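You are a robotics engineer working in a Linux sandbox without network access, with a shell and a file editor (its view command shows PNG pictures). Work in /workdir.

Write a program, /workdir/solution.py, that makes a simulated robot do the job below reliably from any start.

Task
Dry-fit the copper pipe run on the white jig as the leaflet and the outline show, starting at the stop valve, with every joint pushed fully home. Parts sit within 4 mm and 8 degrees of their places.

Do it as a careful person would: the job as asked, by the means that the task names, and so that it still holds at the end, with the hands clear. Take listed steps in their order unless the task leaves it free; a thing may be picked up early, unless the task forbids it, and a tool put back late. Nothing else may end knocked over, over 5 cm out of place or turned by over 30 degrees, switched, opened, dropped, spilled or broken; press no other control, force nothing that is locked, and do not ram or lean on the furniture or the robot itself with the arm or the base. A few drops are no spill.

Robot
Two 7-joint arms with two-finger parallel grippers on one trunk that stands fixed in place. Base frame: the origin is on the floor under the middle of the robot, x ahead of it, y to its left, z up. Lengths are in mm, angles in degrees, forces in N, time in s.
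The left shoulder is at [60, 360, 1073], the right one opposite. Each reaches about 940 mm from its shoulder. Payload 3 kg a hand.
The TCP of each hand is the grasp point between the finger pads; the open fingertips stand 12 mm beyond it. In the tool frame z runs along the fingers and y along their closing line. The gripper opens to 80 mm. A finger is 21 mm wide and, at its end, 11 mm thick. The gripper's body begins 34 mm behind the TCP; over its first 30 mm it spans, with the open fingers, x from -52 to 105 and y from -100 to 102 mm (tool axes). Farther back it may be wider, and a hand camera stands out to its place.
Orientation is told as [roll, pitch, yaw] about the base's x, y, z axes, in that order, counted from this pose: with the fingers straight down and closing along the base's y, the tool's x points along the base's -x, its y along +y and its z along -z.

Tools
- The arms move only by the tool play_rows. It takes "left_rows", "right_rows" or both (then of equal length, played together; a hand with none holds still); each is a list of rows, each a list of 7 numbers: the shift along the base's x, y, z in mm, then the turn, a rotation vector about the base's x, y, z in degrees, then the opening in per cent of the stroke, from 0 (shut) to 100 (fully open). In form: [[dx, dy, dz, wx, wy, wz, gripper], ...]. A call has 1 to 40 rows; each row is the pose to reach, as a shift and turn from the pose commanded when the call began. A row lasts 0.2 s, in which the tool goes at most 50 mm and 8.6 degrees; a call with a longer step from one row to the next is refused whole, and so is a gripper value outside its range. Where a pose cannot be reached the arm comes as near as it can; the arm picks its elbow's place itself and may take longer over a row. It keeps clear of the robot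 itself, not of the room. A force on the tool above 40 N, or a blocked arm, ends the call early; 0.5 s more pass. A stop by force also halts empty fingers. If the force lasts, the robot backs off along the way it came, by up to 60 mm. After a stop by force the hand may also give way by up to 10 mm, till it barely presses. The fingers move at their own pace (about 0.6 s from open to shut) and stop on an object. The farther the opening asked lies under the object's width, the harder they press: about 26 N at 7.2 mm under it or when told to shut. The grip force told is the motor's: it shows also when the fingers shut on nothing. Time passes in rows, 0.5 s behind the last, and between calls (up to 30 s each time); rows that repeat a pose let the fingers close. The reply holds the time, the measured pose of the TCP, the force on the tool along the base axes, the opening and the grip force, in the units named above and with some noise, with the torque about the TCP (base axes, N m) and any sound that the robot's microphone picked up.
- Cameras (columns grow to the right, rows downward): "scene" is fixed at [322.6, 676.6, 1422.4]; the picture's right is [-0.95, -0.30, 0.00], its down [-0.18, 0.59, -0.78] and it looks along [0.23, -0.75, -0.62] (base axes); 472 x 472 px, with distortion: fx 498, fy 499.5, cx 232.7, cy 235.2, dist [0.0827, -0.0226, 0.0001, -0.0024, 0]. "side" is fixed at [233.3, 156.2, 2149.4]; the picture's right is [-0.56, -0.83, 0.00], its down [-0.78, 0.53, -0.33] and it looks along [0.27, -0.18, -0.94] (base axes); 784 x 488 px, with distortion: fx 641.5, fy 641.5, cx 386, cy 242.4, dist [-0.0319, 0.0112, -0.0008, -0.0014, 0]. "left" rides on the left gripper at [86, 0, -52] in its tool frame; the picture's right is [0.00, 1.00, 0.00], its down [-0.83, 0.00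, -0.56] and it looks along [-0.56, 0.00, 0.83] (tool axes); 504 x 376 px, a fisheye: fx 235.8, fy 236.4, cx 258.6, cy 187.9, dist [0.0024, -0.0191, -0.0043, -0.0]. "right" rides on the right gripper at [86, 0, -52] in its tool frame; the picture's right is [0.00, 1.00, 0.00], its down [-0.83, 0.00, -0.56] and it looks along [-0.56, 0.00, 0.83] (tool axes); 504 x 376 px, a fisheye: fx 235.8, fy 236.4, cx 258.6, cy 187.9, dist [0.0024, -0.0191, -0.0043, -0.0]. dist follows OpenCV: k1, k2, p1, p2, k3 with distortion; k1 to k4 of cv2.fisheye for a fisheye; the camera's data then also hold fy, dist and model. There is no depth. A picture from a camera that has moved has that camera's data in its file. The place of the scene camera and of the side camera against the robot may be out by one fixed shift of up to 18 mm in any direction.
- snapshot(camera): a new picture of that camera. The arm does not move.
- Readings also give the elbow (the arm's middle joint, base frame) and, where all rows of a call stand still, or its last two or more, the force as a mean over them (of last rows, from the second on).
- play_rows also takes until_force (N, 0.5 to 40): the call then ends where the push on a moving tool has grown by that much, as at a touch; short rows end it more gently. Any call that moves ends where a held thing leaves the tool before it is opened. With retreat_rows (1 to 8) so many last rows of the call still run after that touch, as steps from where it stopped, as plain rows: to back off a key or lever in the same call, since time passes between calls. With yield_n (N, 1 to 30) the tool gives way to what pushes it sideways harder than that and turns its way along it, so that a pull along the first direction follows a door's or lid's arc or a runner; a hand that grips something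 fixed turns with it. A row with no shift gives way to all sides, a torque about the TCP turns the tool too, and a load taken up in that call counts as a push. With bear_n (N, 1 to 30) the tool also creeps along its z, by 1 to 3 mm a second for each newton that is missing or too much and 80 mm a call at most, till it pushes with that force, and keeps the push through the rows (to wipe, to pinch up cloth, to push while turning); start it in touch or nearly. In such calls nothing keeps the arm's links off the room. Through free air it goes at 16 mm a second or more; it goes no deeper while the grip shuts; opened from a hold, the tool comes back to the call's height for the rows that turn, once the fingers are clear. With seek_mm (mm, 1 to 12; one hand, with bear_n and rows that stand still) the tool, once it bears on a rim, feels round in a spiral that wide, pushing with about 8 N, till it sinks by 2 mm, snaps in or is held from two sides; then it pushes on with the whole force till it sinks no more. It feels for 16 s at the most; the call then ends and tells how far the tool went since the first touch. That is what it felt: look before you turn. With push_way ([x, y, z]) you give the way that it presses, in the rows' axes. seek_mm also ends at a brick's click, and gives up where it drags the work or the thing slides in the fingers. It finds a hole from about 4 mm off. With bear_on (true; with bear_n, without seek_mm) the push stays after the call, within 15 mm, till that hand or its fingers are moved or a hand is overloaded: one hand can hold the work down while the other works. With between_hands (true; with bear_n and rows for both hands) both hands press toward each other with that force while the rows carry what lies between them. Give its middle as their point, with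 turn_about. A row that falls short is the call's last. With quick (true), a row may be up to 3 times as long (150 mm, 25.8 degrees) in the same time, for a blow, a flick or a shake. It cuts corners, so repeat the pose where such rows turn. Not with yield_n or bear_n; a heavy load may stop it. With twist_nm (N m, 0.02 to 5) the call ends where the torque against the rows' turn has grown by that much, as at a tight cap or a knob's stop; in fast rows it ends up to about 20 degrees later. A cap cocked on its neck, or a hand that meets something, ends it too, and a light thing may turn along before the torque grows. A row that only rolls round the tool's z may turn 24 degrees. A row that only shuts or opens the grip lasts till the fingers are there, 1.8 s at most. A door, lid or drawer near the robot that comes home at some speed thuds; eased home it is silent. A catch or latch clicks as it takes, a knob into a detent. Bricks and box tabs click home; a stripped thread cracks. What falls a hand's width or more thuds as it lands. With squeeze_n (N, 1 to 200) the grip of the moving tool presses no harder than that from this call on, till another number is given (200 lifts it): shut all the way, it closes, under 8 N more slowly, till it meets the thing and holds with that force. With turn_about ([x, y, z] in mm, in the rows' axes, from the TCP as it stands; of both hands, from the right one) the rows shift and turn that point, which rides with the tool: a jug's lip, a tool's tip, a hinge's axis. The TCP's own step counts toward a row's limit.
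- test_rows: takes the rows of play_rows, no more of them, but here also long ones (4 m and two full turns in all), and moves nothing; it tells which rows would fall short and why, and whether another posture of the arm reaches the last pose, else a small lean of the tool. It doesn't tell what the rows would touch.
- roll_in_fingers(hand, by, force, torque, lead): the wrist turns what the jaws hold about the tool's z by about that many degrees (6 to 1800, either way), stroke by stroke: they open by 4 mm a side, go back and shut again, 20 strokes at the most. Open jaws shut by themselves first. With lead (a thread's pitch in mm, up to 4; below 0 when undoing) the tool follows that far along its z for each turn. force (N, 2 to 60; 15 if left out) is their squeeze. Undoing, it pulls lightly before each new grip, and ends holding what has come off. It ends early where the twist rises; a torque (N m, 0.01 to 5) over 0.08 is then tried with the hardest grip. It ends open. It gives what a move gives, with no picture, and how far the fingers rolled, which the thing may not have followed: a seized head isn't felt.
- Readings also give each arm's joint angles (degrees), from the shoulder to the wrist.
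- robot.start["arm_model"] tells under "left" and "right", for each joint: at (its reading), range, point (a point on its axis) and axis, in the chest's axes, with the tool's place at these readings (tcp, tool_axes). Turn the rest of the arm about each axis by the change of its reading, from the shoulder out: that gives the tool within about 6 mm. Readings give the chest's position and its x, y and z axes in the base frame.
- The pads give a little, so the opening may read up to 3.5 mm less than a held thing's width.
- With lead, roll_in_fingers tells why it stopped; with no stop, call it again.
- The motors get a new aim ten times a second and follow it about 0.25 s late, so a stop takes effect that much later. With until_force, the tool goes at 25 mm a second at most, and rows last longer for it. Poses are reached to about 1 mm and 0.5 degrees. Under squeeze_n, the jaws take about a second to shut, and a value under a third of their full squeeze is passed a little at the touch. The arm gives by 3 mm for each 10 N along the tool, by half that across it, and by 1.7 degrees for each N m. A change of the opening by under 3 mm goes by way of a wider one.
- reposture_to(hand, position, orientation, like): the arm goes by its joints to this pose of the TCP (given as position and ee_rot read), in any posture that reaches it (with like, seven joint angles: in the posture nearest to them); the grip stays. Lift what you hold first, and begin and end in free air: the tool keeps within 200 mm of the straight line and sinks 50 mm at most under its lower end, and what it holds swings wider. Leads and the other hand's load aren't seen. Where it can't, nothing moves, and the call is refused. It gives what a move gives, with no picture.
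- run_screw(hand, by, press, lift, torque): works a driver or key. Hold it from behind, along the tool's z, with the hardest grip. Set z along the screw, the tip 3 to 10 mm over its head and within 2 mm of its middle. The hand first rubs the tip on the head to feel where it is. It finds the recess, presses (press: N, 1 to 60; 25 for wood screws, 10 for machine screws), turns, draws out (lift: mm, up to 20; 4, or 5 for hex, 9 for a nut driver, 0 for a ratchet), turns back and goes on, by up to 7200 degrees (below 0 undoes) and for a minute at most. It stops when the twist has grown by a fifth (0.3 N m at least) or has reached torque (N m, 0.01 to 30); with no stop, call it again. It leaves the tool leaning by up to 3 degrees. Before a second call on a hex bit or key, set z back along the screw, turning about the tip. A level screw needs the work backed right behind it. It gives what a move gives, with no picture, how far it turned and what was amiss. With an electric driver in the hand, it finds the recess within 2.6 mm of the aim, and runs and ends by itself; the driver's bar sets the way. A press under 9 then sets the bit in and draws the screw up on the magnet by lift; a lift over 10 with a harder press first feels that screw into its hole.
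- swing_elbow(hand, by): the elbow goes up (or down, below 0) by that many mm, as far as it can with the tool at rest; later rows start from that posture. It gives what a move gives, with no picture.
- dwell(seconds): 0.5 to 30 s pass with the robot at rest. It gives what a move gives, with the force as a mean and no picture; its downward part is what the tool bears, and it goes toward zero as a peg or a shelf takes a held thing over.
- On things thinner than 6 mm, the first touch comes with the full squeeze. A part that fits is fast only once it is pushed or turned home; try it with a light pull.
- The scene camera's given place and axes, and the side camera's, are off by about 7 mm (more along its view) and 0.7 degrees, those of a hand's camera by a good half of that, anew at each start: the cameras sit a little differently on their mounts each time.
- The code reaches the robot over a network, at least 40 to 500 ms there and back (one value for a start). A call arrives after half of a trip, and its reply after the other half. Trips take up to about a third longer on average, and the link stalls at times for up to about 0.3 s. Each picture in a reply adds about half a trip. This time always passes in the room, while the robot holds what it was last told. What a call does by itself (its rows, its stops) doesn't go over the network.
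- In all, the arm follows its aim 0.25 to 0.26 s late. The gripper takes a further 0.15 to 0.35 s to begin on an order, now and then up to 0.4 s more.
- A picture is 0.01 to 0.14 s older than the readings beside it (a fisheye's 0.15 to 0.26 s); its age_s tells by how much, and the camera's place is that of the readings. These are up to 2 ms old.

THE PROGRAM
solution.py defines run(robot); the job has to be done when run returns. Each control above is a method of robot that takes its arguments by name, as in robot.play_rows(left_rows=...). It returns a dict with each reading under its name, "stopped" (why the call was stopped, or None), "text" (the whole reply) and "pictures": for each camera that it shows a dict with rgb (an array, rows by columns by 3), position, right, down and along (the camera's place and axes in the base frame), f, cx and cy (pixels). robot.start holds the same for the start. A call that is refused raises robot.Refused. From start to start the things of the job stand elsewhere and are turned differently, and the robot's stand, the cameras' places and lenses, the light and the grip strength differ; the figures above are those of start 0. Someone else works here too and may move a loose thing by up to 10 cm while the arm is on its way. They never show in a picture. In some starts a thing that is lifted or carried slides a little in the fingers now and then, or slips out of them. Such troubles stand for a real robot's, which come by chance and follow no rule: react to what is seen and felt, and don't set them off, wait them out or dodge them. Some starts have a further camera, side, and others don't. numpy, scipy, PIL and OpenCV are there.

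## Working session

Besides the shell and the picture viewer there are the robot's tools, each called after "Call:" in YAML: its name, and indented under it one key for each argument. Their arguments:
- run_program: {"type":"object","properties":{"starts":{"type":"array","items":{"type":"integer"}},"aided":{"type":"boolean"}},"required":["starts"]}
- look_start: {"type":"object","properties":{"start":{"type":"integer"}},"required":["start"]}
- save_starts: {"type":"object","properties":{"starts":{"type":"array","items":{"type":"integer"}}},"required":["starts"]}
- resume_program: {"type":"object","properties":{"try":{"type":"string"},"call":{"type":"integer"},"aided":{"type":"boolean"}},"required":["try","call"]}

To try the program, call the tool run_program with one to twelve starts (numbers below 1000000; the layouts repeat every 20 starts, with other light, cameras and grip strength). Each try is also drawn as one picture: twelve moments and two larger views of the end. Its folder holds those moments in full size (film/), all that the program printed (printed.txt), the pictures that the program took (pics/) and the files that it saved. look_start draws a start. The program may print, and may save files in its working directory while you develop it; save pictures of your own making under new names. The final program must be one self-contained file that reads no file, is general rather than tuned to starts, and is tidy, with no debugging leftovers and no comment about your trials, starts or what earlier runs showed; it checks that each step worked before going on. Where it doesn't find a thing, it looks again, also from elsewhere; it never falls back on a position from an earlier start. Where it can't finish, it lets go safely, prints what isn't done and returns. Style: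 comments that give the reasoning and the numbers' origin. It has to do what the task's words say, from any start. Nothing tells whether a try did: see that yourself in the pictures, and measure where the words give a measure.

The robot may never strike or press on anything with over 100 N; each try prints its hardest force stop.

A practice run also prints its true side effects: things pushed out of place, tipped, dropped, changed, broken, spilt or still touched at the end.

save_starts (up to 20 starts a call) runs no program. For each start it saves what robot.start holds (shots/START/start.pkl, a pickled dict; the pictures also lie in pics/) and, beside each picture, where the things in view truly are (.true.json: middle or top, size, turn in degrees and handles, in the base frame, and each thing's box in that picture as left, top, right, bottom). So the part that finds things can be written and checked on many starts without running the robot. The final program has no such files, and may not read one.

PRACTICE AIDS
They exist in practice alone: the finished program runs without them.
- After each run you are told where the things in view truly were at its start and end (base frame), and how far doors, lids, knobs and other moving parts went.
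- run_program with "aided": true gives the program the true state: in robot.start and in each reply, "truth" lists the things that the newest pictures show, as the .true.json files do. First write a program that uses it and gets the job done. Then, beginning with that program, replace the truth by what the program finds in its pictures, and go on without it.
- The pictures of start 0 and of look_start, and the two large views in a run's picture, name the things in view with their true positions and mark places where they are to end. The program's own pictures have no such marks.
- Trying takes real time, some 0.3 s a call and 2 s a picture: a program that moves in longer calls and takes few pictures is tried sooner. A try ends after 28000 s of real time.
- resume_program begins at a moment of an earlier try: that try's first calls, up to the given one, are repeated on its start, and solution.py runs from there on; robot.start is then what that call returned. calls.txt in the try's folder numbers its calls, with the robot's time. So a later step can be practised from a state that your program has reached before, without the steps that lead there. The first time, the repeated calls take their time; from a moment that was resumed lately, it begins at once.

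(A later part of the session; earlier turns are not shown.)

```bash
cd /workdir && cat src/h_job.py
```

```text
# ------------------------------------------------------------------ feeling for a joint

class Aim:
    """What is believed about where a joint's middle is, across the way of pushing and upward.

    The pictures and the grasp give it to about 0.5 mm, now and then to 1.3 mm. A joint takes
    an end that is within 0.7 mm, so an end that meets the rim rules out a disc of that size.
    """
    places = np.array(list(itertools.product(np.arange(-3, 3.1, .25), repeat=2)))
    catches = np.exp(-2 * norm(places[:, None] - places, axis=2) ** 2)

    def __init__(self, doubt=.5):
        off = norm(self.places - (0, -.2), axis=1) / doubt  # too low is harmless: the jig holds it up
        self.belief = np.exp(-.5 * off ** 2) + .04 * np.exp(-.5 * (off / 2.6) ** 2)

    def best(self):
        return self.places[(self.catches @ self.belief).argmax()]

    def rule_out(self, aimed, met):
        self.belief *= np.clip((norm(self.places - met, axis=1) - .45) / .4, .05, 1)
        self.belief *= np.clip(norm(self.places - aimed, axis=1) / .6, .5, 1)

    def loosen(self):
        """After new pictures, what was felt before counts only half."""
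        self.belief **= .5


# ------------------------------------------------------------------ the job

CARRY = 62      # the TCP's height over the jig on the way: the load just clears the other parts
RELAY = (-90, -113)     # the middle of the jig's largest free area, which both arms reach
TABLE_HEIGHT = 740      # only a first guess: the calibration measures the jig's height
# Views of the outline: target x and y, the hand's yaw, pitch and roll, distance. Turns show how
# a camera sits sideways, leans how far back it sits, targets far apart how the jig is turned.
CALIBRATION = [(-30, -100, 0, 20, 0, 260), (0, -210, 0, 0, 0, 190), (-50, -215, -45, 25, 0, 175),
               (-20, -110, -75, 15, 0, 200), (60, -110, 0, 20, 20, 175), (-70, -10, 0, 20, -20, 175),
               (20, 0, 45, 10, 0, 190), (-40, -30, 100, 20, 0, 200), (-40, -200, 90, 10, 0, 190)]
# Pushing on a branch shoves the line that it comes from aside, by the 3 mm of play in the
# saddles, and can ease its joints. So before these steps, and at the end, fittings are pushed
# back: the fitting's step, the heading, and how far past the outline it may go. All of these
# pushes close the joints ahead of them, and the last ones are too short to lever on any other.
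HOME = 5        # so far that it stops by itself
RIGHTING = {12: [(5, 0, 0), (11, 90, 0)],
            14: [(11, 90, 0), (7, 90, HOME), (7, 180, 0)],
            "end": [(7, 90, HOME), (13, -90, HOME), (11, 90, 0), (9, 0, HOME), (16, 0, HOME),
                    (7, 180, 0), (11, 180, 0)]}


def persist(action, attempts=3):
    """Call action with the number of the attempt till it goes well."""
    for attempt in range(attempts - 1):
        with suppress(Trouble):
            return action(attempt)
    return action(attempts - 1)


class Fitter:
    def __init__(self, robot):
        self.robot = robot
        self.arms = [Arm(robot, side) for side in ("right", "left")]
        self.arm = None         # the one at work; the other one waits aside
        self.site = None
        self.held = None        # the part in the hand
        self.grasp = None       # the tool's pose in that part's frame
        self.width = 0          # that part's width between the pads
        self.seated = set()     # the steps that were seen to be done
        self.focus = None       # where the part in question was last seen
        self.baulked = 0        # how many grips in a row have failed

    # ---- getting about

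    def turning_place(self, point):
        """A place near the point where the hand has room to turn and lean any way.

        By the arm's lengths, it has the reach for that from 400 to 660 mm off the shoulder.
        """
        point = self.site.inland(point)
        out = (point - self.arm.shoulder) * (1, 1, 0)
        return self.site.inland(point + unit(out) * (np.clip(norm(out), 400, 660) - norm(out)))

    def travel(self, T):
        """To T by way of the carrying height; large turns are made where there is room."""
        arm, site = self.arm, self.site
        start, floor = arm.aim, site.jig[2, 3] + CARRY
        a, b = (np.r_[S[:2, 3], max(S[2, 3], floor)] for S in (start, T))
        turn = wrap(tool_yaw(T) - tool_yaw(start))
        # of the two ways round, take the one that stays within the last joint's range
        needed = (arm.wrist(T)[1] - arm.wrist(start)[1]
                  + heading(b - arm.shoulder) - heading(a - arm.shoulder))
        turn += 360 * round((needed - turn) / 360)
        stations = [(b, T, turn)]
        if abs(turn) > 12 or norm(b - a) > 130:
            # a load stays level on the way; an empty hand turns upright
            first, last = (S if self.held else tool_pose(a, tool_yaw(S)) for S in (start, T))
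            stations = [(self.turning_place(a), first, 0), (self.turning_place(b), last, turn), (b, T, 0)]
        try:
            if a[2] - start[2, 3] > 2:
                arm.move(shifted(start, a - start[:3, 3]), still=0)
            for point, axes, spin in stations:
                station = shifted(axes, point - axes[:3, 3])
                if norm(point - arm.aim[:3, 3]) > 2 or norm(turn_between(arm.aim, station)) > 1:
                    arm.sweep(station, spin)
            if b[2] - T[2, 3] > 2:
                arm.move(T)
        except Trouble:
            if self.holding() or not self.held:     # a load that slips out says nothing about T
                site.misses.append((T, 70))
            raise

    def park(self):
        """Bring the arm at work back in front of its shoulder, out of the other one's way."""
        if self.arm:
            arm, top = self.arm, self.site.jig[2, 3]
            self.travel(tool_pose((*self.turning_place(arm.aim[:3, 3])[:2], top + 200)))
            # The left arm steps outward. The right one has the wall there, so it rises till
            # the other's wrist passes under it.
            front = arm.shoulder + (330, 0, 0)
            x, y, _ = front + (0, 200, 0) if arm.outward > 0 else self.site.inland(front)
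            arm.sweep(tool_pose((x, y, top + 280)))
            if arm.outward < 0:
                arm.sweep(tool_pose((x, y, top + 580)))
            self.arm = None

    def use(self, arm):
        if arm is not self.arm:
            self.park()
            self.arm, (x, y, _) = arm, self.site.inland(arm.aim[:3, 3] + (60, 0, 0))
            arm.sweep(tool_pose((x, y, self.site.jig[2, 3] + 280)))

    def viewpoint(self, arm, points, way, distance):
        """Cost and tool pose for a picture of all the points, from about the direction way."""
        site, target = self.site, (points.min(0) + points.max(0)) / 2
        obstacles, options = site.obstacles(), []
        inward = unit((site.inland(arm.shoulder + (400, 0, 0)) - target) * (1, 1, 0))
        if self.held:   # the hand must lean aside for the camera to see past its load
            rolls, load = (0, 25, -25), unit(carry(inv(self.grasp @ CAMERA), self.held.kind.cloud))
        else:
            rolls, load = (0,), -UP[None]
        for give in (0, .2, .4, .7, 1):
            eye = target + distance * unit(way + give * inward)
            for yaw, pitch, roll in itertools.product(range(-180, 180, 30), (0, 15, 30, -15), rolls):
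                T = tool_pose(eye, yaw, pitch, roll) @ inv(CAMERA)
                rays = unit((points - eye) @ T[:3, :3])
                # the picture is free from 11 degrees behind the camera to 52 toward the fingers
                ahead = np.degrees(np.arctan2(-rays[:, 0], rays[:, 2]))
                if (-11 < ahead.min() and ahead.max() < 52 and abs(rays[:, 1]).max() < .76
                        and (rays @ load.T).max() < .997 and T[2, 3] > site.jig[2, 3] + CARRY - 5):
                    cost = site.cost(arm, T, [self.width if self.held else 80], obstacles)
                    effort = (abs(pitch) + abs(roll)) / 40 + abs(wrap(yaw - tool_yaw(arm.aim))) / 60
                    options.append((plus(cost, effort, 8 * give), T))
            if give and cheapest(options):
                return cheapest(options)

    def look_at(self, points, way, distance):
        """A picture of the points, by the arm at work unless the other is much better placed."""
        options = [(found[0] + 4 * (arm is not self.arm), arm, found[1])
                   for arm in ([self.arm] if self.held else self.arms)
                   if (found := self.viewpoint(arm, points, way, distance))]
        if not options:
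            raise Trouble("no camera gets a view of the place")
        _, arm, T = cheapest(options)
        self.use(arm)
        if not self.held:
            arm.opening = 80    # the fingers leave the picture on the way
        self.travel(T)
        return arm.look(self.site.kit())

    def look_over(self, spot, way=UP):
        """Take stock of the loose parts round that spot."""
        spot = np.r_[spot[:2], self.site.jig[2, 3]]
        ring = spot + 130 * np.array([(1, 0, 0), (-1, 0, 0), (0, 1, 0), (0, -1, 0)])
        self.take_stock(self.look_at(ring, way, 290), spot)

    # ---- surveying

    def survey_jig(self, attempt):
        """Find the jig, and calibrate both hand cameras on its outline."""
        height, left = TABLE_HEIGHT + TABLE_TO_JIG, self.arms[1]
        score, jig = max((find_jig(View(data), height) for data in self.robot.start["pictures"].values()),
                         key=lambda found: found[0])
        if attempt:
            score = 0
            self.park()
        for y in (100, 250, -30):
            if score < .25:     # look again, from over the table; no wall is near the left arm
                left.sweep(tool_pose((480 + 50 * attempt, y, height + 320)))
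                score, jig = find_jig(left.look(), height)
        if score < .25:
            raise Trouble("the jig isn't in sight")
        self.site, self.arm = Site(jig), left
        shots, colours = [], ([], [])
        for k, arm in enumerate(self.arms):
            self.use(arm)
            for x, y, yaw, pitch, roll, distance in CALIBRATION:
                T = tool_pose(carry(self.site.jig, (x, y, 0)), -arm.outward * yaw, pitch, roll)
                T = T @ pose(-distance * LOOKS_ALONG) @ inv(CAMERA)
                for _ in range(5):
                    if arm.strain(T) is None:
                        T = shifted(T, 30 * unit((arm.shoulder - T[:3, 3]) * (1, 1, .3)))
                if arm.strain(T) is not None:
                    with suppress(Trouble):     # a picture from short of that pose serves as well
                        self.travel(T)
                view = arm.look()
                if not shots and (closer := find_jig(view, height))[0] > .25:
                    self.site = Site(closer[1])
                if found := locate(view, self.site.jig):
                    shots.append((k, view.reported, *found))
                    colour, seen = view.plan(view.data["rgb"], self.site.jig @ pose((*RELAY, 0)), 50, 4)
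                    colours[k].append(colour[seen].astype(float))
            if len(colours[k]) < 4:
                raise Trouble("the outline doesn't match the pictures")
        jig, mounts = calibrate(self.site.jig, shots)
        self.site = Site(jig)
        for arm, mount, colour in zip(self.arms, mounts, map(np.vstack, colours)):
            colour = colour[(colour.max(1) < 250) & (colour.min(1) > 60)]
            arm.mount, arm.white = mount, np.median(colour / colour[:, 1:2], 0)

    def survey_table(self, attempt):
        """Find the kit board with its parts, the wall at the table's end and the leaflet."""
        site = self.site
        table = site.jig @ pose((0, 0, -TABLE_TO_JIG))
        self.use(self.arms[0])
        target, leaflet = carry(table, (-20, PLATE[0][1] - 60 * attempt, 0)), []
        for height in (330, 290):   # first from the jig's end, then from over the board
            self.travel(tool_pose(site.inland(target + (-40, 0, height)), 0, 12) @ inv(CAMERA))
            view = self.arm.look()
            board, wall = find_board(view, table)
            leaflet += find_leaflet(view, table)
            # the first view shows more of the leaflet's foot, the second its end
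            ends = [found.end for found in leaflet]
            site.walls = [wall, *(found._replace(end=max(ends)) for found in leaflet[:1])]
            target = board[:3, 3]
        site.boards[1:] = [(board, -KIT, KIT)]
        self.arm.wall = wall
        view.board = site.kit()
        view.maps.clear()
        self.take_stock(view, target)
        site.add_rails()

    def take_stock(self, view, centre, half=200):
        """Replace what is known of the loose parts round centre by what the view shows."""
        site = self.site
        frame = level(*centre[:2], site.jig[2, 3] + AXIS)
        shown = [p for p in site.loose if abs(p.middle() - centre)[:2].max() < half - 40
                 and view.within(view.project(p.points())).all()]
        site.loose = [p for p in site.loose if p not in shown]
        known = [*site.placed.values(), *site.loose]
        hidden = site.valve + [piece for p in known for piece in p.pieces()]
        missing = Counter(step.kind for step in STEPS.values()) - Counter(p.kind for p in known)

        def rate(part):
            for _ in range(2):
                part.T, quality = fit(part.kind, part.T, [view], hidden, levelled(part.T),
                                      lying(part.kind, .5), 5)
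            doubts = on_end(part.T) + sum(g.kind is part.kind and norm(g.middle() - part.middle()) < 20
                                          for g in site.ghosts)
            return quality * filling(view, part.kind, part.T) ** .5 - .08 * doubts

        # Most parts lie where they were, and an earlier close look is better than this one.
        found = []
        for part in shown:
            again = Part(part.kind, part.T)
            quality = rate(again)
            if abs(again.points() - part.points()).max() < 4:
                found.append((quality + .12, part))
        for kind, count in missing.items():
            for x, y, yaw in candidates(view, kind, frame, half, hidden, count + 4):
                # follow the line of sight to the height at which it would lie there
                point, eye = carry(frame, (x, y, 0)), view.place[:3, 3]
                point += (point - eye) * (site.ground(point) + kind.rest - point[2]) / (point - eye)[2]
                poses = [site.lay(kind, point[:2], yaw + extra) for extra in (0, 90, 180, 270)]
                for T in poses + site.stand(kind, point[:2]) if kind.is_small else poses[:1]:
                    part = Part(kind, T)
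                    found.append((rate(part), part))
        # Best first, with a bonus for size: an elbow's shape is also found within a tee.
        taken = []
        for quality, part in sorted(found, key=lambda f: -f[0] - len(f[1].kind.cloud) ** .5 / 200):
< truncated lines 278-601 >
...ite, self.held
            grasp, obstacles = Grasp(self.grasp, self.width, 0, False), site.obstacles()
            spots = self.free_spots(part)
            places = [stance(site, self.arm, part.kind, T, grasp, obstacles) for T in spots]
            if any(places):
                return self.lay_down(cheapest(filter(None, places))[1])
            # It sits too far askew in the fingers to be laid flat: set it down as it hangs.
            hanging = carry(self.arm.tool @ inv(self.grasp), part.kind.cloud)
            self.lay_down(shifted(self.arm.tool, np.r_[spots[0][:2, 3] - hanging.mean(0)[:2],
                                                       site.jig[2, 3] - hanging[:, 2].min()]))
        elif self.held:
            self.focus, self.held = self.arm.tool[:3, 3], None  # it has fallen about here

    # ---- joining

    def insert(self, number):
        """Bring the held part in front of its joint, feel for the joint and push the part in."""
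        site, part, aim = self.site, self.held, Aim()
        for tries in (1, 3, 5, 7):
            if self.check_hold(shifted(self.entry(number), 35 * UP), suspect=tries > 3):
                aim = Aim(doubt=.9)
            if self.enter(number, aim, tries):
                return self.let_go(number)
            self.arm.move(shifted(self.arm.aim, 35 * UP), pace=10, still=0)
            if STEPS[number].joins in site.placed:      # pushes on its rim may have shifted it
                self.inspect(STEPS[number].joins)
            aim.loosen()
        raise Trouble(f"the {part.kind.name} didn't find its joint")

    def entry(self, number):
        """The tool pose with the held part just short of its joint."""
        site, kind = self.site, self.held.kind
        found = approach(site, self.arm, number, self.grasp, self.width, site.obstacles(), slack=1.5)
        if not found:
            raise Trouble(f"as it sits in the fingers, the {kind.name} can't be brought home")
        return shifted(found[1], -site.way(number) * (kind.depth + START_GAP))

    def enter(self, number, aim, tries):
        """Try that many places for the joint, and push home at the first that takes the end."""
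        arm, kind, site = self.arm, self.held.kind, self.site
        start, way = self.entry(number), site.way(number)
        axes = np.array([way, np.cross(UP, way), UP])
        nose = carry(inv(start), site.goal(number)[:3, 3] + way * (kind.nose - kind.depth - START_GAP))
        saddle = site.saddle(number)

        def aimed(place):
            """The tool's pose with the nose at that place. A pipe swings about its saddle for it."""
            T = shifted(start, place @ axes[1:])
            if saddle is None:
                return T
            tip = carry(T, nose)
            ahead, aside, _ = axes @ (tip - saddle) + (START_GAP, 0, 0)
            swing = heading((ahead, aside - np.clip(aside, -PLAY, PLAY)))
            dip = heading((ahead, max(0, -place[1] - .25)))
            return pose(tip, swing * UP + dip * axes[1]) @ pose(-tip) @ T

        arm.move(shifted(start, 40 * UP), still=0)
        arm.settle(shifted(aimed(aim.best() * (1, 0)), 18 * UP), nose, .5)
        if arm.feel(-17.5 * UP, 5, pace=1.5):
            early = arm.tool[2, 3] - start[2, 3]
            note("touched", early)
            if early > 3:
                return False
            start = shifted(start, (early + .5) * UP)   # saddle and jig are a sure measure of height

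        def progress():     # along the way, across it and upward, from where the ends meet
            return axes @ (carry(arm.tool, nose) - carry(start, nose)) - (START_GAP, 0, 0)

        def push(depth, force):
            """Push on to that depth, easing off sideways at each stop, as long as that gains ground."""
            reached = max(progress()[0], 0)
            while arm.feel(way * (depth - progress()[0]), force) and progress()[0] > reached + .7:
                reached = progress()[0]
                arm.play([arm.aim])
                sideways = (axes @ (arm.force - rest))[1:] @ axes[1:]
                note("  stop", progress(), axes @ (arm.force - rest))
                if norm(sideways) > 2:      # the arm gives by 0.15 to 0.3 mm for each N
                    arm.play([shifted(arm.aim, .15 * sideways)], still=0)

        for _ in range(tries):
            place = aim.best()
            arm.settle(aimed(place), nose, .3, 2)
            if not self.holding():
                raise Trouble(f"the {kind.name} has left the fingers")
            rest = arm.force
            with suppress(Trouble):     # however a push ends, what counts is how far it got
                push(7, 5)
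                if progress()[0] > 5:   # more than the run's play can give
                    swing = turn_between(aimed(place), start)
                    if norm(swing) > .5:    # back in line, which draws the fitting along
                        arm.play(arm.line(pose(saddle, swing) @ pose(-saddle) @ arm.aim, .5))
                        note("  straight", swing, progress(), axes @ (arm.force - rest))
                    push(kind.depth + 4, 8)
            if progress()[0] > 5:
                note("in", progress())
                arm.relax(way)
                return True
            note("blocked", progress(), place)
            aim.rule_out(place, progress()[1:])
            arm.move(shifted(arm.aim, -way * (progress()[0] + START_GAP)), still=0)
        return False

    def inspect(self, number):
        """Look at a placed part and the fitting before it. Returns how far it stands from home.

        Once both ends of a pipe are in, only the distance of the fittings tells of its joints.
        """
        site, part, way = self.site, self.site.placed[number], self.site.way(number)
        before = next((n for n in upstream(number) if not STEPS[n].kind.is_pipe), None)
        pair = [site.placed[n] for n in (before, number) if n]
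        view = self.look_at(np.vstack([p.points() for p in pair]), UP, 185)
        if self.held:
            view.hand += [carry(self.arm.tool @ inv(self.grasp), p) for p in self.held.kind.pieces]
        spread, drawn = (5, 5, .3, .5, .5, 3), site.drawn(number)
        for other in pair[:-1]:
            T, quality = fit(other.kind, other.T, [view], site.others(other), other.T, spread, 4)
            if quality < .4:
                raise Trouble(f"the {other.kind.name} isn't seen in its place")
            other.T = T
        home = shifted(drawn, way * (site.astray(before, drawn[:3, 3]) @ way))
        fits = [fit(part.kind, T, [view], site.others(part), T, spread, 4)
                for T in (shifted(home, -way * back) for back in (0, 6, 13))]
        T, quality = max(fits, key=lambda f: f[1] + .05 * (f is fits[0]))
        off = home[:3, 3] - T[:3, 3]
        gap = off @ way
        note("seen", number, quality, "gap", gap, inv(site.jig) @ pose(T[:3, 3] - drawn[:3, 3] + site.jig[:3, 3]) @ pose(turn=turn_between(drawn, T)))
        if (quality < .4 or not -4.5 < gap < part.kind.depth - 1 or norm(off - gap * way) > 6
                or norm(turn_between(drawn, T)) > 10):
            self.give_up(number)
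            raise Trouble(f"the {part.kind.name} isn't in its joint")
        part.T = T
        return gap

    def give_up(self, number):
        """Count a placed part as loose again, unless others hang on it."""
        site = self.site
        if not any(STEPS[n].joins == number for n in site.placed):
            self.seated.discard(number)
            site.loose.append(site.placed.pop(number))
            self.focus = site.loose[-1].middle()

    def press(self, number, toward, past, force=4):
        """Push a placed part in that heading with the shut fingers, to past mm beyond the outline.

        It stops earlier at that force. The joints hold by less than 1 N, so parts that spring
        back from a push fly out of them: the push is light, and is eased off slowly.
        """
        site, kind, drawn = self.site, STEPS[number].kind, self.site.drawn(number)
        way, origin = (site.jig @ level(0, 0, 0, toward))[:3, 0], drawn[:3, 3]
        on_an_end = kind.is_round or kind is TEE and toward == STEPS[number].push
        back = origin - way * (kind.nose if on_an_end else 12.5)
        if kind is ELBOW:   # on the other socket's sleeve, as the round knee would slip aside
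            back = back + 10 * (drawn[:3, 0] + drawn[:3, 1] - way)
        lag = max(0, -site.astray(number, origin) @ way) + 7    # it may have moved since it was seen
        everything, others = site.obstacles() + (0, 0, 0, 1.5), site.obstacles(but=site.placed.values())
        options = []
        for arm, (cost, touch) in itertools.product(self.arms, pushers(back, way)):
            cost += 3 * (arm is not self.arm) + abs(wrap(tool_yaw(touch) - tool_yaw(arm.aim))) / 180
            if not options or cost < cheapest(options)[0]:
                cost = plus(cost, site.cost(arm, shifted(touch, -way * lag), [0], everything),
                            site.cost(arm, shifted(touch, way * min(past, 2)), [0], others))
                options += [(cost, arm, touch)] * (cost is not None)
        if not options:
            raise Trouble(f"the fingers don't get behind the {kind.name}")
        _, arm, touch = cheapest(options)
        self.point_down(arm, shifted(touch, -way * lag))
        arm.creep(shifted(touch, way * past), way, force)
        note("pressed", number, toward, (arm.tool - touch)[:3, 3] @ way, arm.force @ way, arm.side, touch @ DOWNWARD)
        arm.move(shifted(arm.aim, -way * (3 + force / 3)), pace=.25, still=0)
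        arm.release(0)

    def set_right(self, when, nudges=True):
        """Do the pushes that are due before that step; without nudges, only those that close joints."""
        for number, toward, past in RIGHTING.get(when, []):
            if number in self.site.placed and (past == HOME or nudges):
                with suppress(Trouble):     # the look that follows tells what is left to do
                    self.press(number, toward, past, 4 if past == HOME else 2)

    # ---- the sequence

    def fit_part(self, number):
        """Bring one part from wherever it lies into its joint."""
        kind, site = STEPS[number].kind, self.site
        for _ in range(4):      # more than one round only if it is laid down for a new grip
            self.search(kind)
            part = min((p for p in site.loose if p.kind is kind),
                       key=lambda p: norm(p.middle() - carry(site.jig, (*RELAY, 0))))
            self.focus = part.middle()
            self.measure(part)
            if self.baulked < 2 and on_end(part.T):
                self.topple(part)
            elif self.baulked < 2 and (choice := self.plan(part, number)):
                arm, grasp, tool, relay = choice
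                self.pick(part, number, arm, grasp, tool)
                if relay is None:
                    return self.insert(number)
                self.lay_down(relay)
                continue
            elif not (kind.is_pipe and part.T[2, 3] < site.jig[2, 3] + 3 and self.shove(part)):
                self.lift_out(part)
            self.look_over(self.focus)      # after so rough a move it may lie anyhow
        raise Trouble(f"no grip takes the {kind.name} to its place")

    def seat(self, number):
        """Push till the joint looks shut, or nearly so and a push gains nothing more."""
        gap = self.inspect(number)
        for force in (4, 7, 10):
            if gap < .7:
                return
            self.press(number, STEPS[number].push, HOME, force)
            before, gap = gap, self.inspect(number)
            if before - .7 < gap < 2:
                return
        if gap > 4:     # a smaller gap is left to the pushes of later steps and the last check
            self.give_up(number)
            raise Trouble(f"the {STEPS[number].kind.name} won't go home")

    def do_step(self, number, again):
        """One step of the leaflet; again says that an earlier try at it went wrong."""
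        site, joins = self.site, STEPS[number].joins
        if again:
            self.arm.untwist()
            self.put_aside()
            self.look_over(self.focus)
        if number not in site.placed:
            self.set_right(number)
            if joins in site.placed and (again or number in RIGHTING or joins != number - 1):
                if self.inspect(joins) > 3:
                    self.seat(line_end(joins) if line_end(joins) in site.placed else joins)
            self.fit_part(number)
        self.seat(number)

    def assemble(self):
        """Always work on the first step that isn't known to be done."""
        troubles, again = Counter(), False
        while waiting := [n for n in STEPS if n not in self.seated]:
            number = waiting[0]
            try:
                self.do_step(number, again)
                self.seated.add(number)
                again = False
            except Trouble as trouble:
                print(f"Step {number}: {trouble}.")
                troubles[number] += 1
                again = True
                if troubles[number] > 9:
                    raise

    def fault(self, number):
        """A fitting's gap and its distance from the outline, as a share of what may be left.

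        The pictures are good to about 1 mm. A bad reading is taken again, as a few are far out.
        """
        worst = np.inf
        for _ in range(2):
            if worst > 1 and number in self.site.placed:
                with suppress(Trouble):
                    gap = self.inspect(number)
                    off = norm(self.site.astray(number, self.site.drawn(number)[:3, 3]))
                    worst = min(worst, max(gap / 1.5, off / 3.3))
        return worst

    def finish(self):
        """Later pushes can ease earlier joints and shift the run: push it all together, and check it."""
        for nudges in (True, True, False):
            self.set_right("end", nudges)
            faults = {n: self.fault(n) for n, step in STEPS.items() if not step.kind.is_pipe}
            if max(faults.values()) <= 1 or len(self.site.placed) < len(STEPS):
                break
        self.seated -= {n for n, fault in faults.items() if fault > 1.3}

    def run(self):
        try:
            persist(self.survey_jig)
            persist(self.survey_table)
            for _ in range(3):
                if len(self.seated) < len(STEPS):
                    self.assemble()
                    self.finish()
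        except (Trouble, Lost) as trouble:
            print(f"Stopped: {trouble}.")
            with suppress(Trouble):
                self.put_aside()
        with suppress(Trouble):
            persist(lambda _: self.park())
        missing = [f"{n} ({step.kind.name})" for n, step in STEPS.items() if n not in self.seated]
        print("Not done: step " + ", ".join(missing) if missing else "The run is fitted and checked.")


def run(robot):
    Fitter(robot).run()
```

```bash
cd /workdir && sed -n 272,605p src/h_job.py
```

```text
                for T in poses + site.stand(kind, point[:2]) if kind.is_small else poses[:1]:
                    part = Part(kind, T)
                    found.append((rate(part), part))
        # Best first, with a bonus for size: an elbow's shape is also found within a tee.
        taken = []
        for quality, part in sorted(found, key=lambda f: -f[0] - len(f[1].kind.cloud) ** .5 / 200):
            core = carry(part.T, part.kind.cloud[::7] * .7 + part.kind.middle * .3)
            if quality > .4 and missing[part.kind] and all(
                    norm(core[:, None] - other, axis=2).min() > 4 for other in taken):
                missing[part.kind] -= 1
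                taken.append(core)
                site.loose.append(part)

    def search(self, kind):
        """Look over the table till a loose part of that kind is known."""
        site = self.site
        spots = [site.boards[1][0][:3, 3]]
        spots += [carry(site.jig, (x, y, 0)) for x, y in
                  ((-20, -150), (0, 80), (60, -330), (-80, -560), (90, -560), (-200, -200), (0, 300))]
        for way, spot in itertools.product((UP, unit(UP + (0, .5, 0))), spots):
            if any(p.kind is kind for p in site.loose):
                return
            with suppress(Trouble):     # some spots are out of reach
                self.look_over(spot, way)
        raise Lost(f"no {kind.name} is to be seen")

    def measure(self, part):
        """Two close pictures from opposite sides give a loose part's full pose.

        They are taken along a fitting, so that one of them looks into its mouth.
        """
        kind, site = part.kind, self.site
        for _ in range(2):
            side = levelled(part.T)[:3, int(kind.is_pipe)]
            if side @ ((self.arm.tool @ CAMERA)[:3, 3] - part.middle()) < 0:
                side = -side
            views = [self.look_at(part.points(1.2), unit(UP + sign * .55 * side), 160)
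                     for sign in (1, -1)]
            found, quality = resting_pose(site, part, views)
            if found.kind is kind and quality < .5:
                site.ghosts.append(Part(kind, part.T))
                raise Trouble(f"the {kind.name} isn't where it was")
            part.kind, part.T = found.kind, found.T
            if found.kind is not kind:
                raise Trouble(f"what looked like a {kind.name} is a {found.kind.name}")
            if not kind.is_small or on_end(part.T) or abs(side @ part.T[:3, 0]) > .7:
                break

    # ---- handling

    def plan(self, part, number):
        """Arm, grasp, tool pose at the part, and where to lay it down if it needs a new grip; or None."""
        site, kind = self.site, part.kind
        obstacles = site.obstacles(but=[part])
        every = sorted(grasps(kind), key=lambda g: g.cost)

        @cache
        def joining(k, arm, slack):
            tool, width, _, covers = every[k]
            return not covers and approach(site, arm, number, tool, width, obstacles, slack)

        def direct(T, slack, enough=0):
            """The best way to take the part from T straight to its joint."""
            best = None
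            for (k, grasp), arm in itertools.product(enumerate(every), self.arms):
                if best and (grasp.cost > best[0] or best[0] < enough):
                    break
                if join := joining(k, arm, min(slack, 1)):
                    cost = grasp.cost + join[0] + .5 * (arm is not self.arm)
                    if not best or cost < best[0]:
                        if take := stance(site, arm, kind, T, grasp, obstacles, slack):
                            best = cheapest([best or [None], (cost + take[0], arm, grasp, take[1], None)])
            return best

        def by_relay(slack):
            """The best way to lay the part down so that it can go straight on from there."""
            takes = [(grasp.cost + take[0], arm, grasp, take[1]) for grasp in every for arm in self.arms
                     if (take := stance(site, arm, kind, part.T, grasp, obstacles, slack))]
            options = []
            for spot in self.free_spots(part):
                if part.relays and spot[:3, 0] @ part.T[:3, 0] > .8:
                    continue    # turned as it is now, it was no good
                for cost, arm, grasp, tool in sorted(takes, key=lambda t: t[0])[:12]:
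                    if leave := stance(site, arm, kind, spot, grasp, obstacles, slack):
                        if onward := direct(spot, slack, enough=3):
                            cost = .3 * (cost + leave[0]) + onward[0] + 3
                            options.append((cost, arm, grasp, tool, leave[1]))
                        break
            return cheapest(options)

        # In a tight spot the margins may shrink by up to 2 mm, as the fingers go down by feel.
        # That is better than laying a part down twice: an elbow tips over its beads each time.
        for slack in (0, 1, 2) if part.relays else ():
            if best := direct(part.T, slack):
                return best[1:]
        for slack in (0, 1, 2):
            best = direct(part.T, slack)
            if not best or best[0] > 7:
                best = cheapest(filter(None, (best, by_relay(slack))))
            if best:
                return best[1:]

    def free_spots(self, part):
        """Poses on the jig's free area in which the part could be laid down, clear of other parts."""
        def room(xy):
            return min([15] + [norm(p.middle()[:2] - xy) - p.kind.nose - part.kind.nose
                               for p in self.site.loose if p is not part])

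        xy = max((carry(self.site.jig, (RELAY[0], RELAY[1] + y, 0))[:2] for y in (0, 45, -45)), key=room)
        return [self.site.lay(part.kind, xy, yaw) for yaw in range(0, 360, 45)]

    def take(self, part, tool, width, sink=0):
        """Bring the fingers down to that pose, by feel up to sink mm farther, and shut them on the part."""
        arm, down = self.arm, tool[:3, 2]
        arm.opening = min(width + SPARE, 80)
        arm.settle(shifted(tool, -30 * down), within=.6, tries=2)
        blocked = arm.feel(29 * down, 7, pace=3)
        if not blocked:
            arm.settle(tool, within=.5, tries=2)
            if sink:
                arm.creep(shifted(tool, sink * down), down, 2)
                tool = arm.tool
            arm.shut()
        # the pads give by up to 3.5 mm, and a round part is narrower above its middle
        if blocked or not (-6 if sink else -4.5) < arm.width - width < 2.5:
            self.site.misses.append((tool, 2))
            self.baulked += 1
            found = "met something beside" if blocked else f"shut to {arm.width:.0f} mm on"
            arm.release(width + SPARE)
            raise Trouble(f"the fingers {found} the {part.kind.name}")
        self.site.loose.remove(part)
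        self.held, self.grasp, self.width, self.baulked = part, inv(part.T) @ tool, width, 0

    def point_down(self, arm, tool):
        """Bring the shut fingers down to that pose, by feel, for a push."""
        self.use(arm)
        arm.opening = 0
        self.travel(tool @ pose((0, 0, -45)))
        arm.settle(tool @ pose((0, 0, -30)), within=.6, tries=2)
        if arm.feel(tool[:3, 2] * 30, 7, pace=3):
            self.site.misses.append((tool, 2))
            arm.release(0)
            raise Trouble("the fingers met something on their way down")

    def pick(self, part, number, arm, grasp, tool):
        kind, site = part.kind, self.site
        self.use(arm)
        arm.opening = 80
        self.travel(tool @ pose((0, 0, -55)))
        # a last look: it may have been moved in the meantime
        view = arm.look(site.kit())
        T, quality = fit(kind, part.T, [view], site.others(part), part.T, (3, 3, .1, .1, .1, 3), 4)
        shift = T[:3, 3] - part.T[:3, 3]
        if quality < .45 or norm(shift) > 3:
            raise Trouble(f"the {kind.name} isn't where it was")
        if kind.is_round and kind is not ADAPTOR:   # it has no top side, so any roll is as good
            part.T = tool @ inv(grasp.tool)
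        part.T = shifted(part.T, shift / 2)
        self.take(part, shifted(tool, shift / 2), grasp.width)
        off, way = part.T[:3, 3] - site.goal(number)[:3, 3], site.way(number)
        if norm(off) < kind.depth + 4:      # left from an earlier try, it may be in the joint
            arm.feel(-way * (kind.depth + 5 + off @ way), 12)
        arm.move(shifted(arm.aim, 20 * UP), pace=8, still=0)

    def holding(self):
        """Whether there is still something between the pads."""
        return self.held is not None and self.arm.width > self.width - 6

    def check_hold(self, near, suspect):
        """See how the part sits in the fingers, close to that pose but against a plain ground.

        Returns whether it has slid. Unless that is suspected already, the picture must clearly say so.
        """
        arm, part, site = self.arm, self.held, self.site
        kind, obstacles = part.kind, site.obstacles()
        tree = cKDTree(obstacles[:, :3])

        def clutter(T):
            eye, cloud = (T @ CAMERA)[:3, 3], carry(T @ inv(self.grasp), kind.cloud[::5])
            behind = eye + (cloud - eye) * np.arange(1.2, 3, .04)[:, None, None]
            return (tree.query(behind, distance_upper_bound=6)[0] < 6).any(0).mean()

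        places = [shifted(near, (x, y, 10)) for x, y in itertools.product((0, -35, 35, -65), (0, -35, 35))]
        place = cheapest((plus(site.cost(arm, T, [self.width], obstacles + (0, 0, 0, 3)), 8 * clutter(T),
                               norm(T[:3, 3] - near[:3, 3]) / 80), T) for T in places)
        self.travel(place[1] if place else near)
        view = arm.look()
        if not self.holding():
            raise Trouble(f"the {kind.name} has left the fingers")
        part.T = arm.tool @ inv(self.grasp)
        others, rolls = site.others(part), not kind.is_round
        # The pads fix it across the fingers; it can slide and swing between them.
        starts = [arm.tool @ pose((0, 0, slide), (0, swing, 0)) @ inv(self.grasp)
                  for slide, swing in ((0, 0), (0, -9), (0, 9), (7, 0))]
        spread = 4, .4, 4, 3 * rolls, 6, .5 if kind.is_pipe else 3
        fits = [fit(kind, T, [view], others, arm.tool, spread, 6) for T in starts]
        T, quality = max(fits, key=lambda f: f[1] + .05 * (f is fits[0]))
        # Only a shift across the line of sight is seen well enough to tell a slip by.
        before, after = (carry(S, kind.cloud) - view.place[:3, 3] for S in (part.T, T))
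        moved = norm(np.cross(unit(before), after), axis=1).max()
        note("hold", quality, moved, inv(arm.tool) @ T @ self.grasp)
        if quality < .45:
            raise Trouble(f"the {kind.name} doesn't sit in the fingers as it was taken")
        close, fair = fit(kind, part.T, [view], others, arm.tool, (.7, .4, .4, .5 * rolls, .5, .5), 2)
        slid = moved > 2.5 and quality > fair + (-.03 if suspect else .08)
        note("fair", fair)
        if slid:
            print(f"The {kind.name} has slid by {moved:.0f} mm in the fingers.")
        T = fit(kind, T, [view], others, arm.tool, spread, 2)[0] if slid else close
        note("tight", inv(arm.tool) @ T @ self.grasp)
        self.grasp = inv(T) @ arm.tool
        return slid

    def let_go(self, number=None):
        """Open the hand; number is the step whose joint the part is in."""
        part, self.held, arm = self.held, None, self.arm
        part.T = arm.tool @ inv(self.grasp)
        self.focus = part.middle()
        if number:
            self.site.placed[number] = part
            arm.open_to(self.width + 7)
            arm.move(shifted(arm.aim, -1.5 * self.site.way(number)), still=0)   # off the saddle
        else:
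            self.site.loose.append(part)
        arm.release(self.width + 7)

    def lay_down(self, tool):
        """Lower the held part at that tool pose till it touches, and let go."""
        arm, part = self.arm, self.held
        self.travel(shifted(tool, 35 * UP))
        if not self.holding():
            raise Trouble(f"the {part.kind.name} has left the fingers")
        if not arm.feel(-25 * UP, 4, pace=3) and not arm.feel(-16 * UP, 3, pace=.8):
            raise Trouble(f"the {part.kind.name} found no ground")
        self.let_go()
        part.relays += 1

    def topple(self, part):
        """Lay a part that stands on end on its side, by turning the hand through 75 degrees.

        The hand can lean 50 degrees away from its camera and 25 toward it. So leaning, the
        fingertips clear the ground if the pads' middle is 15.5 mm over it.
        """
        site, width = self.site, part.kind.girth
        obstacles, options = site.obstacles(but=[part]), []
        places = [np.r_[T[:2, 3], site.ground(T[:3, 3]) + 15.5] for T in (part.T, self.free_spots(part)[0])]
        for arm in self.arms:
            take, leave = (cheapest((site.cost(arm, T, (width, width + SPARE), obstacles, .5), T)
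                                    for yaw in range(0, 360, 15)
                                    for T in [tool_pose(xyz, yaw, pitch) @ pose((0, 0, -3.4))])
                           for xyz, pitch in zip(places, (50, -25)))
            if take and leave:
                options.append((take[0] + leave[0], arm, take[1], leave[1]))
        if not options:
            return self.lift_out(part)
        _, arm, take, leave = cheapest(options)
        self.use(arm)
        self.travel(take @ pose((0, 0, -55)))
        self.take(part, take, width)
        arm.move(shifted(arm.aim, 20 * UP), pace=8, still=0)
        self.lay_down(leave)

    def shove(self, part):
        """Slide a pipe along the edge of the jig or the board till an end stands out to be gripped.

        In the gap between the two, the fingers don't get down to its middle. Shut, they skim
        2.7 mm over the board and meet the top 5 mm of its end. Returns whether there is a way.
        """
        site, kind, middle, axis = self.site, part.kind, part.T[:3, 3], part.T[:3, 0]
        obstacles, options = site.obstacles(but=[part]), []
        height = site.jig[2, 3] - TABLE_TO_JIG + TABLE_TO_KIT + 2.7 + 12

        def needed(way):
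            """How far it has to go that way, with 15 mm to spare; None if something is in the way."""
            for far in range(15, 330, 15):
                end = middle + way * (far + kind.nose - 9)
                if site.ground(end) > end[2] or norm(obstacles[:, :3] - end, axis=1).min() < 10:
                    return None
                grips = [tool_pose(end + 3.4 * UP, heading(way) + yaw) for yaw in (0, 180)]
                if any(site.cost(arm, T, [22 + SPARE], obstacles) for arm in self.arms for T in grips):
                    return far + 15

        for (frame, *_), side in itertools.product(site.boards, (0, 90, 180, 270)):
            way = (frame @ level(0, 0, 0, side))[:3, 0]
            if abs(way @ axis) > .9 and (far := needed(way)):
                x, y, _ = middle - np.sign(way @ axis) * kind.nose * axis - 18 * way
                for arm, yaw in itertools.product(self.arms, (0, 90, 180, 270)):
                    start = tool_pose((x, y, height), heading(way) + yaw)
                    costs = [site.cost(arm, shifted(start, way * s), [0], obstacles)
                             for s in np.linspace(0, far, 9)]
                    options.append((plus(far / 10, *costs), arm, start, way * far))
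        if not cheapest(options):
            return False
        _, arm, start, shift = cheapest(options)
        self.point_down(arm, start)
        arm.feel(shift, 6, pace=3)
        part.T = shifted(part.T, (arm.tool - start)[:3, 3])
        self.focus, self.baulked = part.middle(), 0
        arm.move(shifted(arm.aim, -4 * unit(shift)), still=0)
        arm.release(0)
        return True

    def lift_out(self, part):
        """Move a part that no usual grip gets at to the jig's free area, with the very fingertips."""
        site, kind, self.baulked = self.site, part.kind, 0
        if on_end(part.T):
            middle = part.T[:3, 3] + UP * (kind.nose - 9) * (kind is not ADAPTOR)
            grips = [(level(*middle, yaw), kind.girth, 0) for yaw in range(0, 180, 30)]
        else:
            grips = [Grip(x, 0, 90, 22, abs(x) / 15) for x in (0, -15, 15)] if kind.is_pipe else kind.grips
            grips = [(part.T @ level(g.x, g.y, 0, g.across), g.width, g.cost) for g in grips]
        obstacles, options = site.obstacles(but=[part]), []
        for arm, (frame, width, cost), side in itertools.product(self.arms, grips, (0, 180)):
            yaw = heading(frame[:3, 1]) + side
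            tools = [tool_pose(frame[:3, 3] + rise * UP, yaw) for rise in (18, 14, 10)]
            costs = [site.cost(arm, T, (width, width + SPARE), obstacles, 1) for T in tools]
            options.append((plus(costs[0], cost, 2 * costs.count(None)), arm, tools[0], width))
        if not cheapest(options):
            raise Trouble(f"the fingers don't get round the {kind.name}")
        _, arm, tool, width = cheapest(options)
        self.use(arm)
        self.travel(tool @ pose((0, 0, -45)))
        self.take(part, tool, width, sink=10)
        arm.move(shifted(arm.aim, 20 * UP), pace=3, still=0)
        self.put_aside()

    def put_aside(self):
        """Empty the hand, onto the jig's free area."""
        if self.holding():
            site, part = self.site, self.held
            grasp, obstacles = Grasp(self.grasp, self.width, 0, False), site.obstacles()
            spots = self.free_spots(part)
            places = [stance(site, self.arm, part.kind, T, grasp, obstacles) for T in spots]
            if any(places):
```

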